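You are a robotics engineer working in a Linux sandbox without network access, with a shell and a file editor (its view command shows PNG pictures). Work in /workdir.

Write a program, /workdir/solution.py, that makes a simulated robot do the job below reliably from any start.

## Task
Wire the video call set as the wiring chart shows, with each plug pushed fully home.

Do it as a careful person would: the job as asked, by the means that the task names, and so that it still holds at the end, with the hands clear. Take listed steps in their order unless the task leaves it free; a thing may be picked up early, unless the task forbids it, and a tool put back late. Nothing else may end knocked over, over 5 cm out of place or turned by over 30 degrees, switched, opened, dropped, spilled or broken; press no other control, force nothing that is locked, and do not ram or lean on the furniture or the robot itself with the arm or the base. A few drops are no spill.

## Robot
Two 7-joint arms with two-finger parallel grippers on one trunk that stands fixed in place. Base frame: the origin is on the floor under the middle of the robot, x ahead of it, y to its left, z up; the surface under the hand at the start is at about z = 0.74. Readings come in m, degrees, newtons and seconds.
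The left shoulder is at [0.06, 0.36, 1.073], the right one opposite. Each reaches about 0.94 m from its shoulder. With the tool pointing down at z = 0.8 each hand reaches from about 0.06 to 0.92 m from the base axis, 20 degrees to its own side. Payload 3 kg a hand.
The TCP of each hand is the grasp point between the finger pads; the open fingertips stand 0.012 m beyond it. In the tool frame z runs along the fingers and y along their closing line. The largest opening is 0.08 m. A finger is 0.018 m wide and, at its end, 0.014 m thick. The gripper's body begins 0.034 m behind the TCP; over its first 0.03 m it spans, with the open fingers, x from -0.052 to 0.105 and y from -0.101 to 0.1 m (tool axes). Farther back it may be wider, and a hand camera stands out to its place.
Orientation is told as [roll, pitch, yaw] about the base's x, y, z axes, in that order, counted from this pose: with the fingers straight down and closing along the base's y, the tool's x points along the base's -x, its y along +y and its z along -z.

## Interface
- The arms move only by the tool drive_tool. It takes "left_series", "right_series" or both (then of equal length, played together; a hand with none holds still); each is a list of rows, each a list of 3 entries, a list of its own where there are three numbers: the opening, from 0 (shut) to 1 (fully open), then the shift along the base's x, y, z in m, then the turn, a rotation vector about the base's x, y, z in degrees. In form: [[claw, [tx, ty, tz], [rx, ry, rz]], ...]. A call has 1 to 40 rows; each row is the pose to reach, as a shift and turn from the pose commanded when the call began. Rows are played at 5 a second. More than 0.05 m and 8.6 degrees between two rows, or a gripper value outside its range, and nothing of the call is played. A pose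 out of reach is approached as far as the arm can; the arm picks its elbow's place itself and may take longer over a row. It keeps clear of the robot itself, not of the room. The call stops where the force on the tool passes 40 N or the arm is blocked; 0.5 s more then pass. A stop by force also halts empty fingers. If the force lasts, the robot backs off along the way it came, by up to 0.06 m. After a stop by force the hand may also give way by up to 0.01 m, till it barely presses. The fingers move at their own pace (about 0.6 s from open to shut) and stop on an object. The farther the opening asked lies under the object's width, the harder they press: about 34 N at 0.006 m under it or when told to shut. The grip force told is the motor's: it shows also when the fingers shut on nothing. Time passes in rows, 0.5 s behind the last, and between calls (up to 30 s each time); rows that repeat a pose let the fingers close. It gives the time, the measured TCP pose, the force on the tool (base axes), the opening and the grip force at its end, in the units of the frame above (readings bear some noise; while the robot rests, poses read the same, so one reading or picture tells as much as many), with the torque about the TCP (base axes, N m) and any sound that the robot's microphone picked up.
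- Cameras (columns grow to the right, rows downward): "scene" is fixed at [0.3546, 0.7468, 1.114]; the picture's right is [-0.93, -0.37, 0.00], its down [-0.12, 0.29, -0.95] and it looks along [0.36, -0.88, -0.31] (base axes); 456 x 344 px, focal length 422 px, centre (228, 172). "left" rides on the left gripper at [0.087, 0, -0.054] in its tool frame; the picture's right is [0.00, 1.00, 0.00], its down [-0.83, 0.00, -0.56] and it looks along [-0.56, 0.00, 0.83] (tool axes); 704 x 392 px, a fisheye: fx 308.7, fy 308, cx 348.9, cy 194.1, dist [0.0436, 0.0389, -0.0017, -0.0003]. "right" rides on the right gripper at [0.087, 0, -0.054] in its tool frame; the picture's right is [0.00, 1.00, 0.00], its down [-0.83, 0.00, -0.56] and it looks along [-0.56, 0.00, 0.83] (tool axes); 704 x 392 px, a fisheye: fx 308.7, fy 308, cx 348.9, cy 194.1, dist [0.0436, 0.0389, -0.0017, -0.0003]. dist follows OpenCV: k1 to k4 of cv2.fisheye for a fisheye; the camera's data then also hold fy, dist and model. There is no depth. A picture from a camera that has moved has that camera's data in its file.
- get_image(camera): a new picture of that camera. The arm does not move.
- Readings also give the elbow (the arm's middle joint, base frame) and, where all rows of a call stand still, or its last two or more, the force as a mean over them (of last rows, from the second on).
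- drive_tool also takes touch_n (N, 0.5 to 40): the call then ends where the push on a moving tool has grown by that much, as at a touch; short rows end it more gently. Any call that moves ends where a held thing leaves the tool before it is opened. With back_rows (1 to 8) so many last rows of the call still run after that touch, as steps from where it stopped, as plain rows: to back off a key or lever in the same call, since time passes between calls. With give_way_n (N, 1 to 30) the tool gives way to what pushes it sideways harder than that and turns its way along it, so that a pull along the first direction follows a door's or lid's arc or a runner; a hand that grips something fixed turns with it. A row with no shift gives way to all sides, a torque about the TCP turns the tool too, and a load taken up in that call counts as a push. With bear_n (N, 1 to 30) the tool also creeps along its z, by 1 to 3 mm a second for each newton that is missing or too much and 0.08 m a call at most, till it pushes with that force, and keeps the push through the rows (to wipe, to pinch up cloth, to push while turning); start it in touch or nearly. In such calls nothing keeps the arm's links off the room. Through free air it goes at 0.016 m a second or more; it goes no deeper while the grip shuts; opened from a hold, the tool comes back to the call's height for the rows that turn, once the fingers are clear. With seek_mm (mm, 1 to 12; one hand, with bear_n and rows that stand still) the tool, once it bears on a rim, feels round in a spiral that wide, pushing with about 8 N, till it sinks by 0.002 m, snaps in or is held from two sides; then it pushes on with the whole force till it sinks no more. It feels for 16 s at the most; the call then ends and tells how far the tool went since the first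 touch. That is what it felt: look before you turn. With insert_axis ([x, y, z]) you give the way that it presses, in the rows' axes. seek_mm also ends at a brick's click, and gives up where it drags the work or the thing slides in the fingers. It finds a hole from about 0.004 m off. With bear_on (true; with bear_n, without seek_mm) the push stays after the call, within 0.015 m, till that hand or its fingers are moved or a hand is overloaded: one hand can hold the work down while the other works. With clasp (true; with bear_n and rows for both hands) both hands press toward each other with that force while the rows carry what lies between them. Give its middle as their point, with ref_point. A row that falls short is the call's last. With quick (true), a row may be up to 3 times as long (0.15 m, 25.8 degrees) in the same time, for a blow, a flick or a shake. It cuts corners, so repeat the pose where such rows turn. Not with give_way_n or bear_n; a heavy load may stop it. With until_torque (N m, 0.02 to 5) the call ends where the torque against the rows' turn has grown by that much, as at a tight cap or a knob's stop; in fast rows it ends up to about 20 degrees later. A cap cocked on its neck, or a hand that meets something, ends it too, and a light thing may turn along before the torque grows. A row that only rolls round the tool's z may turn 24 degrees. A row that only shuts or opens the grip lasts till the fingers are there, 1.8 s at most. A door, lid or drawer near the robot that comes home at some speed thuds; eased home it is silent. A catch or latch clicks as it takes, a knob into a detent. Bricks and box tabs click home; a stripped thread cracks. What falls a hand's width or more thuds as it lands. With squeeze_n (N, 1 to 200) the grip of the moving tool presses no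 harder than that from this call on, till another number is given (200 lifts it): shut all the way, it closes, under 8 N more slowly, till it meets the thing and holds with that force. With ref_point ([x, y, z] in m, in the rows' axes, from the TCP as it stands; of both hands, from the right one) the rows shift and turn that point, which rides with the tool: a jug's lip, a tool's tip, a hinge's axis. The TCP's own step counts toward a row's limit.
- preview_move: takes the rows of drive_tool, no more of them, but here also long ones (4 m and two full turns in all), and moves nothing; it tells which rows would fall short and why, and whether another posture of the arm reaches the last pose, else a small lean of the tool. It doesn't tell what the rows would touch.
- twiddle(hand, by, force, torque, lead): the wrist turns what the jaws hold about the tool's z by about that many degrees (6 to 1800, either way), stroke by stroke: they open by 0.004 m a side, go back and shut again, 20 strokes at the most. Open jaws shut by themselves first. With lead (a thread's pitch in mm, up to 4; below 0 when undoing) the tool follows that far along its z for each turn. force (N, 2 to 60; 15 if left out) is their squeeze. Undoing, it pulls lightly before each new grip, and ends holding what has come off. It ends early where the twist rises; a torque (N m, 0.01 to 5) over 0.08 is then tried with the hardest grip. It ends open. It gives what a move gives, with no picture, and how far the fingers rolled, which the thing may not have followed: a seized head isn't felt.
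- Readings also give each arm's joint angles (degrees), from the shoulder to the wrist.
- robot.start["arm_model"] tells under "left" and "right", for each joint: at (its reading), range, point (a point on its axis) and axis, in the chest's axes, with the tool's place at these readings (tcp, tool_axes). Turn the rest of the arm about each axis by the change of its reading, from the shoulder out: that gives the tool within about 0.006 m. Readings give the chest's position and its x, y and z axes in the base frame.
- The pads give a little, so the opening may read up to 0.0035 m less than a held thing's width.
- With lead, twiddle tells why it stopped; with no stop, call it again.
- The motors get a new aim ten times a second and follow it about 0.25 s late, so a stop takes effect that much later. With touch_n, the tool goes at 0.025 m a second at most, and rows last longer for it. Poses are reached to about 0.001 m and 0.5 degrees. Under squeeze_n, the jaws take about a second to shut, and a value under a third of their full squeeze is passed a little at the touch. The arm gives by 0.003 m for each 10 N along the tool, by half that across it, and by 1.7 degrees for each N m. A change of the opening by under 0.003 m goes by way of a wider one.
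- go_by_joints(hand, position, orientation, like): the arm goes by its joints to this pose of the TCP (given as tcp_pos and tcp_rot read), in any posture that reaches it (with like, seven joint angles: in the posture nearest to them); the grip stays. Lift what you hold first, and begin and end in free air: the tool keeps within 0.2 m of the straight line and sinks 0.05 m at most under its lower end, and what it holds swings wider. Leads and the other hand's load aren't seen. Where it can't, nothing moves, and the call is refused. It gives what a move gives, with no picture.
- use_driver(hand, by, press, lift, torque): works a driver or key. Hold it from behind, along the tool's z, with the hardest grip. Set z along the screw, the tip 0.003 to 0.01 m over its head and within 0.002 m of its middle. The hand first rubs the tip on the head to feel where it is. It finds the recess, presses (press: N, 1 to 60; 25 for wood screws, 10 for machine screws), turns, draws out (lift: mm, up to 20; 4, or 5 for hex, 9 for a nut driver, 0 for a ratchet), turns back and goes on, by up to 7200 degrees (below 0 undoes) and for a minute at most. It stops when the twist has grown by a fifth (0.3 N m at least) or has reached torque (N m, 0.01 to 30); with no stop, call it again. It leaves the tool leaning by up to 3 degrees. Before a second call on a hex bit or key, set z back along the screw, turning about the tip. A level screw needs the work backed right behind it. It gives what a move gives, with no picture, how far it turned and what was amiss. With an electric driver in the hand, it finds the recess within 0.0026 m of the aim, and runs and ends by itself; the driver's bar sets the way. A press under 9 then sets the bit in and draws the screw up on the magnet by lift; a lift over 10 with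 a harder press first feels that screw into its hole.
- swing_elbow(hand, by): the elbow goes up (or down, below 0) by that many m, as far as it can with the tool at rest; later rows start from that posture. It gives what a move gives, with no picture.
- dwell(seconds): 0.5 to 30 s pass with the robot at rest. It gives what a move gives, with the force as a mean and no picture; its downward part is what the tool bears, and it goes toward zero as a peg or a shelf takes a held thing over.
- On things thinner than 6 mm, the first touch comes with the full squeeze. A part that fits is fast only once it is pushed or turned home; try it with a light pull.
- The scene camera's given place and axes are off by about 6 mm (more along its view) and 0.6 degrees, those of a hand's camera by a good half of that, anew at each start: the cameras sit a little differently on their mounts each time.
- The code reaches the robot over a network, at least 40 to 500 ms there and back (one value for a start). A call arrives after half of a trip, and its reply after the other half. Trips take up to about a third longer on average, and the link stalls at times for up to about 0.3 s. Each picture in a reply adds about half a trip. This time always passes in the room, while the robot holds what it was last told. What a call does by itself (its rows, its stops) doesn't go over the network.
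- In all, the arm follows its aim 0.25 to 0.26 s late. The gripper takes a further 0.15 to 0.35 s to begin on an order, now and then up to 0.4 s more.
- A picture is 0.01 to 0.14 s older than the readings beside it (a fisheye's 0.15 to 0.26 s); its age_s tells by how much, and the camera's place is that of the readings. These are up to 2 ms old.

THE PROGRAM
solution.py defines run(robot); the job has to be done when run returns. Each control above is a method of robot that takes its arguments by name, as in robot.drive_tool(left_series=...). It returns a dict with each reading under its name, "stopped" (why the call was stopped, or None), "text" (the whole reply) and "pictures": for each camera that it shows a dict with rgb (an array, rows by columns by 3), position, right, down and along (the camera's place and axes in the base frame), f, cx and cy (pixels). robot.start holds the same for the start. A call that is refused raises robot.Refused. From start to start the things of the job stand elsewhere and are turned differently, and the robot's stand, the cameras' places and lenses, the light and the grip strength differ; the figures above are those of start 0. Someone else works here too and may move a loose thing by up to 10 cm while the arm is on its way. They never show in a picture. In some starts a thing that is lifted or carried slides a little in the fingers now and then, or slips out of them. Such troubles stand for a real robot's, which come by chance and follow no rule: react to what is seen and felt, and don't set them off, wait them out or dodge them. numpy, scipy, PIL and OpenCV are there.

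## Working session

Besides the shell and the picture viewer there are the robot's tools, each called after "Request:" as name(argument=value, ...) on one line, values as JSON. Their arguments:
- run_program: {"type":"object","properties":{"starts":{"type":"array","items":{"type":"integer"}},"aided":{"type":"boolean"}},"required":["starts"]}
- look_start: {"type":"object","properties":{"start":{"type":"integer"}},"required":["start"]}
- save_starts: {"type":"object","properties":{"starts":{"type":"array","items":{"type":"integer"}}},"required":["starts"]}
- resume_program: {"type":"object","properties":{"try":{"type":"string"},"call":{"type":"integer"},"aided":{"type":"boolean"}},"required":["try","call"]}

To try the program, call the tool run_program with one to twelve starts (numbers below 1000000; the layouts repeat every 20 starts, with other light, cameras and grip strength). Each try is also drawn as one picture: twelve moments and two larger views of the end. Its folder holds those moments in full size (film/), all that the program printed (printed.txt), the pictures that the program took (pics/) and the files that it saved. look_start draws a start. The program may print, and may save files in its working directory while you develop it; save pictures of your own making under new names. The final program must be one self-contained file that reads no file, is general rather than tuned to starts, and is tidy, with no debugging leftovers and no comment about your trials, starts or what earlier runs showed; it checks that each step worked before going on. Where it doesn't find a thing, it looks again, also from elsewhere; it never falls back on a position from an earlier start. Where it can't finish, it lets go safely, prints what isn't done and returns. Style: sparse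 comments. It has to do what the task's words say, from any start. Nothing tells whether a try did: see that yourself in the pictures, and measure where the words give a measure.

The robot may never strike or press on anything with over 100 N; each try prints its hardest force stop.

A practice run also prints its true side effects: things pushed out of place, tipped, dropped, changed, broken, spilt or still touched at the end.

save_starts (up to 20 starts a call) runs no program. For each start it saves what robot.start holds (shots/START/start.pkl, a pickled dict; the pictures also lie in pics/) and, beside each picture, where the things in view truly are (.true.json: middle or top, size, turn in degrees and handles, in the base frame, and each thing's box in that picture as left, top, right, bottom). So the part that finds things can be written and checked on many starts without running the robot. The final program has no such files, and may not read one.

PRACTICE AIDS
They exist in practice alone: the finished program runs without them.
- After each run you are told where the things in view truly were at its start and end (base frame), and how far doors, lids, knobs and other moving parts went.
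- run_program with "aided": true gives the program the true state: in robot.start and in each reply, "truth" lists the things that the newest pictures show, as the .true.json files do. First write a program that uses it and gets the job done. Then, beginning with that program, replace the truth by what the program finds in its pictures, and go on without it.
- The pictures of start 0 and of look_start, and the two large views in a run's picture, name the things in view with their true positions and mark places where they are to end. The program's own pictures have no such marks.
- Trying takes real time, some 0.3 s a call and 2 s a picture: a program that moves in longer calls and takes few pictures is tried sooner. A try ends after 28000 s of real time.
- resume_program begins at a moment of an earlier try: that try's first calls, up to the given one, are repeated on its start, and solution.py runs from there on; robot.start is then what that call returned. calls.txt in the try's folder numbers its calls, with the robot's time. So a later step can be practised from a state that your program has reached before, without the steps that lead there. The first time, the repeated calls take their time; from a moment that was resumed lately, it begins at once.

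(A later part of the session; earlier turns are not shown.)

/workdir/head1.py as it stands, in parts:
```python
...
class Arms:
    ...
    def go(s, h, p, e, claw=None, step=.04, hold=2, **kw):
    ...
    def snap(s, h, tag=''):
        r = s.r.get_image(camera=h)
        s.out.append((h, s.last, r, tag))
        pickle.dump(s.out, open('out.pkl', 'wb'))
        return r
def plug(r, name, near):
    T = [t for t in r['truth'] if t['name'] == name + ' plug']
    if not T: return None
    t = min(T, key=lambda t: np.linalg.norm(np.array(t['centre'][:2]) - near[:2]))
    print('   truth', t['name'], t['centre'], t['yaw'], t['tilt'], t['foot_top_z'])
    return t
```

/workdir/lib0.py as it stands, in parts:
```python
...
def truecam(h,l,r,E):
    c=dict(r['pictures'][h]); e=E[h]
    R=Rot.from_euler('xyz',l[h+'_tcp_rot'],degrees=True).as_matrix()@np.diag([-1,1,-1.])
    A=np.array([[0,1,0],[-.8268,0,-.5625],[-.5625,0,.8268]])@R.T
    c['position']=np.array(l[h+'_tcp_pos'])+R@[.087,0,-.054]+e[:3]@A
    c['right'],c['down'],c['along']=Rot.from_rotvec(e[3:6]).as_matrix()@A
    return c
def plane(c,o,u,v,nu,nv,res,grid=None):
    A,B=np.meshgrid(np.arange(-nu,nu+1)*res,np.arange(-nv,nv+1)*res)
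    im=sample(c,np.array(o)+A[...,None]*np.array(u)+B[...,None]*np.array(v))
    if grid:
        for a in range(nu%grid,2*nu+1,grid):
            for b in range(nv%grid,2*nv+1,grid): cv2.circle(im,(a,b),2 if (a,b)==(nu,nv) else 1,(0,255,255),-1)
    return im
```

```bash
cd /workdir
cat >> head1.py <<'EOF'
import builtins
def print(*a, **k):
    with open('log.txt', 'a') as f: builtins.print(*a, file=f, **k)
EOF
cat head1.py > solution.py; cat >> solution.py <<'EOF'
def take(a, h, n, near, tip, w, pit=-12):
    t = plug(robot0, n, near); c = np.array(t['centre']); yaw = (t['yaw'] + 270) % 360 - 180
    a.go(h, c + [0, 0, .07], [0, pit, yaw], claw=(w + .008) / .08)
    t = plug(a.snap(h, n + 'above'), n, c); c = np.array(t['centre']); yaw = (t['yaw'] + 270) % 360 - 180
    u = np.array([np.cos(np.radians(yaw)), np.sin(np.radians(yaw)), 0])
    g = c + u * (.022 - tip / 2 - .019); g[2] = .755
    a.go(h, g + [0, 0, .015], [0, pit, yaw])
    a.go(h, g, [0, pit, yaw], touch_n=5)
    a.go(h, a.pos[h], [0, pit, yaw], claw=0, hold=5)
    dz = a.last[h + '_tcp_pos'][2] - .74 - t['size'][1] / 2
    a.go(h, g + [0, 0, .04], [0, pit, yaw])
    return dz, yaw
def run(robot):
    global robot0
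    robot0 = robot.start
    a = Arms(robot)
    k = round(robot.start['pictures']['scene']['f'], 1)
    print('variant', k)
    pit = -12
    if k == 422.3:
        a.go('right', [.5, -.45, 1], [0, 0, 0])
        for n, tip, w, sy in (('green', .014, .012, .239), ('red', .009, .017, 0)):
            print('=====', n)
            dz, _ = take(a, 'left', n, np.array([.6, .3]), tip, w)
            s = np.array([.7977, .0082 + sy, .766]); pre = s + [-.019 - tip, 0, dz]
            a.go('left', pre + [-.06, 0, .025], [0, pit, 0])
            for off in ((0, 1), (0, -1), (1, 0), (-1, 0), (0, 1.8), (0, -1.8), (1.8, 0), (-1.8, 0), (0, 2.6)):
                o = np.array([0, *off]) * .001
                a.go('left', pre + o + [-.004, 0, 0], [0, pit, 0])
                L = a.go('left', pre + o + [-.001, 0, 0], [0, pit, 0]); p0 = (np.array(L['left_tcp_pos']) - pre) * 1e3
                L = a.go('left', pre + o + [.006, 0, 0], [0, pit, 0], step=.001, touch_n=8)
                print('@ off', off, p0, (np.array(L['left_tcp_pos']) - pre) * 1e3, L['left_ft_force'], bool(L['stopped']), end=''); plug(L, n, s)
                a.go('left', np.array(L['left_tcp_pos']) + [-.008, 0, 0], [0, pit, 0])
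            for off in ((2, 2), (-1, -2.5)):
                o = np.array([0, *off]) * .001
                a.go('left', pre + o + [-.002, 0, 0], [0, pit, 0])
                L = a.go('left', a.pos['left'], [0, pit, 0], hold=10, bear_n=15, seek_mm=4, insert_axis=[1, 0, 0])
                print('@ seek', off, L['time_s'], (np.array(L['left_tcp_pos']) - pre) * 1e3, L['stopped'], [l for l in L['text'].split('\n') if not l.startswith(('right', 'chest'))]); plug(L, n, s)
                p = np.array(L['left_tcp_pos'])
                for i in range(1, 8):
                    L = a.go('left', p - [.003 * i, 0, 0], [0, pit, 0])
                    print('@ out', (np.array(L['left_tcp_pos']) - pre) * 1e3, L['left_ft_force'], L.get('heard'), end=''); plug(L, n, s)
            a.go('left', [.66, .42 if n == 'green' else .1, .8], [0, pit, 60])
            a.go('left', a.pos['left'] - [0, 0, .043], [0, pit, 60]); a.go('left', a.pos['left'], [0, pit, 60], claw=.4); a.go('left', a.pos['left'] + [0, 0, .06], [0, pit, 60])
    else:
        def survey(tag):
            a.go('left', [.6, .25, 1.0], [0, 20, 0], claw=1); a.go('right', [.6, -.25, 1.0], [0, 20, 0], claw=1)
            global robot0
            robot0 = {'truth': a.snap('left', tag)['truth'] + a.snap('right', tag)['truth']}
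        survey('s0')
        c = np.array([.766, -.246, .746])
        a.go('right', [.772, -.25, .80], [0, -15, 0], claw=0)
        a.go('right', [.772, -.25, .756], [0, -15, 0], touch_n=3, step=.003); plug(a.snap('right', 'press'), 'black', c)
        a.go('right', a.pos['right'] - [.04, 0, 0], [0, -15, 0], bear_n=4, step=.004); plug(a.snap('right', 'dragged'), 'black', c)
        a.go('right', a.pos['right'] + [0, 0, .05], [0, -15, 0])
        c = np.array([.619, .286, .746])
        a.go('left', [.625, .288, .80], [0, -5, 0], claw=0)
        a.go('left', [.622, .288, .756], [0, -5, 0], touch_n=3, step=.003); plug(a.snap('left', 'press'), 'green', c)
        a.go('left', a.pos['left'] - [.03, 0, 0], [0, -5, 0], bear_n=4, step=.004); plug(a.snap('left', 'dragged'), 'green', c)
        a.go('left', a.pos['left'] + [0, 0, .05], [0, -5, 0])
        survey('s1')
        for i, (h, n, tip, w, x, y) in enumerate((('left', 'green', .014, .012, .62, .58), ('right', 'yellow', .013, .015, .56, -.55), ('left', 'black', .009, .021, .68, .58), ('right', 'red', .009, .017, .69, -.55), ('right', 'white', .01, .013, .62, -.55))):
            dz, yaw = take(a, h, n, np.array([.6, y]), tip, w, 0)
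            a.go(h, [x, y, .8], [0, 0, np.sign(y) * 90], step=.015)
            a.go(h, [x, y, .748 + dz], [0, 0, np.sign(y) * 90])
            a.go(h, a.pos[h], [0, 0, np.sign(y) * 90], claw=.4)
            a.go(h, [x, y, .85], [0, 0, np.sign(y) * 90])
            survey(f's{i + 2}')
EOF
```

```text
(no output)
```

Request:
run_program(starts=[0,20], aided=true)

```text
start 0: the program ran to its end; ended at 234 s after 131 calls; force stops 0; side effects: none; picture: runs/006_start0/film.png
truly, at the start (base frame, m): black lead middle [0.739, 0.013, 0.743]; black plug middle [0.766, -0.246, 0.746], turned -174.0 degrees; black plug middle [0.713, 0.274, 0.746], turned 6.0 degrees; green lead middle [0.614, 0.022, 0.743]; green plug middle [0.609, -0.242, 0.746], turned 178.0 degrees; green plug middle [0.619, 0.286, 0.746], turned -1.0 degrees; red lead middle [0.677, -0.024, 0.743]; red plug middle [0.676, 0.238, 0.746], turned 0.0 degrees; red plug middle [0.677, -0.285, 0.746], turned -180.0 degrees; yellow lead middle [0.553, -0.117, 0.743]; yellow plug middle [0.586, 0.143, 0.746], turned -8.0 degrees; yellow plug middle [0.533, -0.38, 0.746], turned 177.0 degrees; white lead middle [0.547, 0.009, 0.744]; white plug middle [0.542, 0.266, 0.746], turned -1.0 degrees; white plug middle [0.643, -0.218, 0.747], turned -132.0 degrees
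truly, at the end (base frame, m): black lead middle [0.739, 0.013, 0.743]; black plug middle [0.766, -0.246, 0.746], turned -174.0 degrees; black plug middle [0.713, 0.274, 0.746], turned 6.0 degrees; green lead middle [0.607, 0.158, 0.743]; green plug middle [0.573, -0.104, 0.746], turned -180.0 degrees; green plug middle [0.66, 0.417, 0.746], turned -20.0 degrees; red lead middle [0.636, -0.129, 0.743]; red plug middle [0.661, 0.102, 0.746], turned -35.0 degrees; red plug middle [0.698, -0.373, 0.746], turned -175.0 degrees; yellow lead middle [0.553, -0.117, 0.743]; yellow plug middle [0.586, 0.143, 0.746], turned -8.0 degrees; yellow plug middle [0.533, -0.38, 0.746], turned 177.0 degrees; white lead middle [0.546, 0.03, 0.745]; white plug middle [0.542, 0.275, 0.747], turned -19.0 degrees; white plug middle [0.654, -0.202, 0.747], turned -148.0 degrees; wiring chart middle [1.063, -0.008, 0.896], turned -90.0 degrees

start 20: the program ran to its end; ended at 158 s after 90 calls; force stops 0; side effects: none; picture: runs/006_start20/film.png
truly, at the start (base frame, m): black lead middle [0.739, 0.013, 0.743]; black plug middle [0.766, -0.246, 0.746], turned -174.0 degrees; black plug middle [0.713, 0.274, 0.746], turned 6.0 degrees; green lead middle [0.614, 0.022, 0.743]; green plug middle [0.609, -0.242, 0.746], turned 178.0 degrees; green plug middle [0.619, 0.286, 0.746], turned -1.0 degrees; red lead middle [0.677, -0.024, 0.743]; red plug middle [0.676, 0.238, 0.746], turned 0.0 degrees; red plug middle [0.677, -0.285, 0.746], turned -180.0 degrees; yellow lead middle [0.553, -0.117, 0.743]; yellow plug middle [0.586, 0.143, 0.746], turned -8.0 degrees; yellow plug middle [0.533, -0.38, 0.746], turned 177.0 degrees; white lead middle [0.547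, 0.009, 0.744]; white plug middle [0.542, 0.266, 0.746], turned -1.0 degrees; white plug middle [0.643, -0.218, 0.747], turned -132.0 degrees
truly, at the end (base frame, m): black lead middle [0.734, 0.013, 0.743]; black plug middle [0.733, -0.248, 0.746], turned 178.0 degrees; black plug middle [0.713, 0.274, 0.746], turned 6.0 degrees; green lead middle [0.536, 0.159, 0.746]; green plug middle [0.561, -0.1, 0.747], turned 20.0 degrees; green plug middle [0.587, 0.406, 0.746], turned 132.0 degrees; red lead middle [0.692, -0.289, 0.743]; red plug middle [0.692, -0.029, 0.746], turned 0.0 degrees; red plug middle [0.693, -0.55, 0.746], turned -180.0 degrees; yellow lead middle [0.553, -0.29, 0.743]; yellow plug middle [0.554, -0.028, 0.746], turned -5.0 degrees; yellow plug middle [0.561, -0.554, 0.746], turned -180.0 degrees; white lead middle [0.587, -0.295, 0.744]; white plug middle [0.536, -0.04, 0.747], turned 8.0 degrees; white plug middle [0.622, -0.553, 0.747], turned -179.0 degrees
```

```bash
cd /workdir; grep -h variant runs/006*/log.txt; grep '^@\|===' runs/006_start0/log.txt | sed 's/truth [a-z]* plug//; s/ \[0.7[0-9]*, 0.7[0-9]*\]$//' | cut -c1-900
```

```text
variant 422.3
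variant 432.9
===== green
@ off (0, 1) [-0.9  0.7  0.6] [ 5.  -0.5 -0.3] [-1.5, 0.2, -4.1] False    [0.772, 0.247, 0.766] -90.0 90
@ off (0, -1) [-1.5 -0.7 -1.5] [ 5.2 -0.2 -0.5] [-2.4, -1.6, 2.4] False    [0.773, 0.247, 0.766] -90.0 90
@ off (1, 0) [-0.6  0.8 -0.8] [ 5.2  0.  -0.4] [-1.6, -3.4, 0.4] False    [0.772, 0.247, 0.766] -90.0 90
@ off (-1, 0) [-1.4 -1.8 -0.4] [ 4.9 -0.4 -0.3] [-0.9, 2.0, 0.3] False    [0.772, 0.247, 0.766] -90.0 90
@ off (0, 1.8) [-1.7  0.5  1.1] [ 5.1  0.  -0.2] [-2.2, -1.2, -3.5] False    [0.772, 0.247, 0.766] -90.0 90
@ off (0, -1.8) [-1.  -0.4 -1.8] [ 3.1  0.  -1.3] [-1.0, -0.3, 0.8] True    [0.77, 0.247, 0.765] -90.0 90
@ off (1.8, 0) [-1.1  1.8 -1.2] [ 5.2  0.1 -0.5] [-2.7, -2.9, 0.5] False    [0.772, 0.247, 0.766] -90.0 90
@ off (-1.8, 0) [-1.9 -1.6  0.2] [ 5.4 -0.5 -0.5] [-2.7, 2.8, 1.1] False    [0.773, 0.247, 0.766] -90.0 90
@ off (0, 2.6) [-1.6  0.6  2.2] [3.1 0.3 0.9] [-5.1, -1.0, -2.0] False    [0.77, 0.247, 0.767] -90.0 90
@ seek (2, 2) 86.2 [16.   0.   0.4] stopped in row 11 (left hand): it sank and bears again, or is held from two sides; the commanded pose is now the measured one ['time_s: 86.2', 'left_tcp_pos: [0.7807, 0.2472, 0.7757]', 'left_tcp_rot: [0.1, -10.2, -0.5]', 'left_ft_force: [-1.7, -0.2, 0.1]', 'left_mean force: [-6.66, -0.39, 0.45]', 'left_wrist_torque: [-0.01, -0.07, 0.04]', 'left_finger_gap: 0.0107', 'left_grasp_force: 34.4', 'left_joint angles: [2.3, 51.6, 7.5, 88.8, -14.1, 30.4, 17.5]', 'left_elbow: [0.3575, 0.3341, 1.2084]', "left joints allow a turn about the tool's z of: [250.0, -130.0]", 'the left tool went since the first touch: [0.0139, -0.0028, -0.0008]', 'heard: snap', 'stopped in row 11 (left hand): it sank and bears again, or is held from two sides; the commanded pose is now the measured one']
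@ out [14.8 -0.2 -0.5] [8.7, 0.3, -4.2] None    [0.782, 0.247, 0.766] -90.0 90
@ out [12.6 -0.1 -0.5] [8.5, -0.1, -3.3] None    [0.78, 0.247, 0.766] -90.0 90
@ out [ 7.2 -0.2 -0.4] [2.6, -0.5, -1.5] None    [0.775, 0.247, 0.766] -90.0 90
@ out [ 4.  -0.2 -0.3] [-0.3, 1.1, -0.2] pop    [0.771, 0.247, 0.766] -90.0 90
@ out [ 0.7  0.1 -0.8] [-0.3, -0.9, 0.4] None    [0.768, 0.247, 0.766] -90.0 90
@ out [-1.4  0.2 -0.7] [-0.3, 0.2, -0.6] None    [0.766, 0.247, 0.766] -90.0 90
@ out [-4.3  0.4 -0.3] [-0.1, -0.3, 0.3] None    [0.763, 0.247, 0.766] -90.0 90
@ seek (-1, -2.5) 102.8 [15.7 -0.1 -0.5] stopped in row 11 (left hand): it sank and bears again, or is held from two sides; the commanded pose is now the measured one ['time_s: 102.8', 'left_tcp_pos: [0.7804, 0.2471, 0.7748]', 'left_tcp_rot: [0.1, -11.3, 0.0]', 'left_ft_force: [-1.7, 0.2, 0.0]', 'left_mean force: [-6.71, 0.49, 1.71]', 'left_wrist_torque: [-0.01, 0.03, 0.02]', 'left_finger_gap: 0.0107', 'left_grasp_force: 34.0', 'left_joint angles: [2.9, 51.4, 6.8, 89.7, -14.1, 28.5, 18.5]', 'left_elbow: [0.3595, 0.3357, 1.2038]', "left joints allow a turn about the tool's z of: [250.0, -130.0]", 'the left tool went since the first touch: [0.0137, 0.0007, 0.0023]', 'heard: snap', 'stopped in row 11 (left hand): it sank and bears again, or is held from two sides; the commanded pose is now the measured one']
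@ out [15.6 -0.1 -0.8] [7.2, -1.6, -2.9] None    [0.783, 0.247, 0.766] -90.0 91
@ out [13.7 -0.2 -0.9] [8.9, -2.7, -1.9] None    [0.781, 0.247, 0.766] -90.0 91
@ out [ 9.1 -0.4 -0.7] [2.7, -1.1, -2.4] None    [0.776, 0.247, 0.766] -90.0 91
@ out [ 5.4 -0.2 -0.6] [-0.1, 0.4, -2.1] pop    [0.772, 0.247, 0.766] -90.0 91
@ out [ 2.  -0.4 -0.6] [-0.1, -0.2, 0.1] None    [0.769, 0.247, 0.766] -90.0 91
@ out [-1.4 -0.6  0. ] [0.4, -0.1, 0.1] None    [0.766, 0.247, 0.766] -90.0 91
@ out [-4.3 -0.6 -0.2] [0.0, -0.7, -0.3] None    [0.763, 0.247, 0.766] -90.0 91
===== red
@ off (0, 1) [-0.5 -0.6  0.3] [ 4.3 -0.6  0. ] [0.2, -1.7, -0.8] True    [0.775, 0.008, 0.766] -90.0 89
@ off (0, -1) [-2.1  0.  -1. ] [ 0.5 -0.4 -0.6] [-0.4, -0.7, 1.7] True    [0.771, 0.008, 0.766] -90.0 90
@ off (1, 0) [-0.1  1.7 -0.4] [ 3.7 -0.1 -0.4] [-6.0, -1.4, 0.7] False    [0.775, 0.008, 0.766] -90.0 90
@ off (-1, 0) [-1.9 -0.4 -0.4] [ 3.7 -0.4 -0.6] [1.4, 0.1, -0.7] True    [0.775, 0.008, 0.766] -90.0 91
@ off (0, 1.8) [-1.1  0.4  1.3] [ 3.2 -0.6  0.8] [-6.1, 1.4, -0.5] False    [0.774, 0.008, 0.767] -90.0 88
@ off (0, -1.8) [-1.8 -0.3 -1.8] [ 2.6 -0.8 -0.1] [0.6, 0.8, 1.3] True    [0.773, 0.007, 0.766] -90.0 90
@ off (1.8, 0) [-1.8  1.3 -1.5] [ 0.7  1.6 -2.6] [-0.1, 0.7, -0.8] True    [0.772, 0.01, 0.764] -90.0 90
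@ off (-1.8, 0) [-0.9 -0.4  0.9] [ 3.9 -0.5  0.3] [2.1, 0.1, -1.1] True    [0.775, 0.008, 0.767] -90.0 89
@ off (0, 2.6) [-3.  -1.4  3.3] [ 2.8 -0.8  1.3] [-5.0, 1.2, -3.4] False    [0.774, 0.007, 0.767] -90.0 87
@ seek (2, 2) 199.3 [ 9.5 -0.1  1.8] stopped in row 11 (left hand): it sank and bears again, or is held from two sides; the commanded pose is now the measured one ['time_s: 199.3', 'left_tcp_pos: [0.7792, 0.0081, 0.7756]', 'left_tcp_rot: [-0.1, -10.9, -0.2]', 'left_ft_force: [-0.5, -0.2, 0.0]', 'left_mean force: [-6.8, -0.44, -0.06]', 'left_wrist_torque: [-0.01, -0.07, 0.0]', 'left_finger_gap: 0.0164', 'left_grasp_force: 33.7', 'left_joint angles: [24.2, 65.8, 4.1, 61.0, -12.0, 44.0, 33.3]', 'left_elbow: [0.3504, 0.2236, 1.1289]', "left joints allow a turn about the tool's z of: [250.0, -100.0]", 'the left tool went since the first touch: [0.0063, -0.0003, 0.0001]', 'heard: snap', 'stopped in row 11 (left hand): it sank and bears again, or is held from two sides; the commanded pose is now the measured one']
@ out [ 9.1 -0.1  1.4] [6.7, -3.1, -1.4] None    [0.78, 0.008, 0.767] -90.0 87
@ out [6.8 0.2 1.3] [9.3, -0.8, -2.9] None    [0.778, 0.008, 0.767] -90.0 87
@ out [ 1.3 -0.4  1.6] [0.0, 0.2, 0.1] pop    [0.772, 0.008, 0.768] -90.0 86
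@ out [-1.4 -0.1  1.7] [1.3, -0.3, -0.4] None    [0.769, 0.008, 0.768] -90.0 86
@ out [-4.3 -0.2  1.3] [0.3, -0.6, 0.2] None    [0.767, 0.008, 0.767] -90.0 86
@ out [-7.5 -0.3  1. ] [0.2, 0.7, -1.0] None    [0.763, 0.008, 0.767] -90.0 86
@ out [-10.1   0.1   0.8] [-0.2, 0.8, -0.9] None    [0.761, 0.008, 0.767] -90.0 86
@ seek (-1, -2.5) 216.3 [ 9.4 -0.5  1.4] stopped in row 11 (left hand): it sank and bears again, or is held from two sides; the commanded pose is now the measured one ['time_s: 216.3', 'left_tcp_pos: [0.7791, 0.0077, 0.7752]', 'left_tcp_rot: [0.4, -10.9, 0.5]', 'left_ft_force: [-0.9, 1.8, -0.3]', 'left_mean force: [-8.24, 0.9, 0.57]', 'left_wrist_torque: [0.02, -0.02, -0.03]', 'left_finger_gap: 0.0164', 'left_grasp_force: 34.0', 'left_joint angles: [24.8, 66.1, 3.4, 60.3, -11.9, 44.7, 34.2]', 'left_elbow: [0.3546, 0.2188, 1.1224]', "left joints allow a turn about the tool's z of: [260.0, -100.0]", 'the left tool went since the first touch: [0.0085, 0.001, 0.004]', 'heard: snap', 'stopped in row 11 (left hand): it sank and bears again, or is held from two sides; the commanded pose is now the measured one']
@ out [ 8.1 -0.2  1.2] [8.8, -1.9, -3.5] None    [0.779, 0.008, 0.767] -90.0 87
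@ out [6.7 0.  1.1] [7.9, -3.5, -3.9] None    [0.778, 0.008, 0.767] -90.0 87
@ out [ 0.2 -0.3  2.1] [0.0, -0.5, -0.2] pop    [0.771, 0.008, 0.768] -90.0 87
@ out [-1.9 -0.4  2. ] [0.6, -0.1, -0.2] None    [0.769, 0.008, 0.768] -90.0 87
@ out [-5.7 -0.2  1.5] [0.2, -0.1, 0.0] None    [0.765, 0.008, 0.768] -90.0 87
@ out [-7.4 -0.9  1.5] [-0.9, 0.4, 0.0] None    [0.763, 0.007, 0.768] -90.0 87
@ out [-10.8  -0.6   1.1] [-0.6, -0.5, -0.1] None    [0.76, 0.008, 0.767] -90.0 87
```

```bash
cd /workdir
grep -B1 truth runs/006_start20/log.txt | head -16 | cut -c1-220; cat > t6.py <<'EOF'
from lib0 import *
E,P=pickle.load(open('runs/003_start20/cal.pkl','rb'))
o=pickle.load(open('runs/006_start20/out.pkl','rb'))
C={(t,h):truecam(h,l,r,E) for h,l,r,t in o}
rows=[]
for t in ('s1','s2','s4','s6'):
    a,b=[plane(C[t,h],[.64,.008,.743],[0,-1,0],[-1,0,0],800,190,.001,100) for h in ('left','right')]
    a[:,800:]=b[:,800:]; rows.append(a)
cv2.imwrite('v/a.png',np.vstack(rows)[...,::-1])
EOF
python3 t6.py
```

```text
10.5 r [ 0.772 -0.25   0.756] [  0 -15   0] err [-0.4  0.9 10.1] stopped in row 13 (right hand): the force on the tool changed by as much as was asked; the F [0.8, -0.3, 0.0] [0.0, 0.01, -0.01] gap 0.0003 33.3 
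   truth black plug [0.766, -0.246, 0.746] -174.0 90 [0.74, 0.752]
14.3 r [ 0.7316 -0.2491  0.7661] [  0 -15   0] err [ 3.3 -0.2 -0.1]  F [2.69, -0.36, 6.1] [-0.01, -0.02, -0.01] gap 0.0003 33.0 
   truth black plug [0.734, -0.248, 0.746] 179.0 90 [0.74, 0.752]
--
22.2 l [0.622 0.288 0.756] [ 0 -5  0] err [1.3 1.7 8.7] stopped in row 13 (left hand): the force on the tool changed by as much as was asked; the  F [-0.7, -0.3, 1.0] [0.03, -0.01, 0.02] gap 0.0 33.6 
   truth green plug [0.619, 0.286, 0.746] -1.0 90 [0.74, 0.752]
25.4 l [0.5933 0.2897 0.7647] [ 0 -5  0] err [ 0.3  0.  -1.5]  F [-0.71, 0.6, 4.58] [-0.06, -0.03, 0.03] gap 0.0 33.5 
   truth green plug [0.605, 0.286, 0.746] 179.0 90 [0.737, 0.754]
--
32.1 r [ 0.6  -0.25  1.  ] [ 0 20  0] err [0.4 2.4 0.1]  F [-0.98, 0.11, 0.63] [0.02, 0.0, -0.01] gap 0.0799 0.1 
   truth green plug [0.6, 0.286, 0.746] 179.0 90 [0.74, 0.752]
36.7 l [0.6   0.286 0.816] [  0.   0. -91.] err [-1.5 -0.6 -1.1]  F [0.13, -0.3, -0.08] [0.0, 0.0, 0.02] gap 0.0198 0.0 
   truth green plug [0.6, 0.286, 0.746] 179.0 90 [0.74, 0.752]
--
57.2 r [ 0.6  -0.25  1.  ] [ 0 20  0] err [0.5 3.1 0. ]  F [-0.06, 0.28, -0.03] [0.01, -0.01, 0.0] gap 0.0799 0.0 
```

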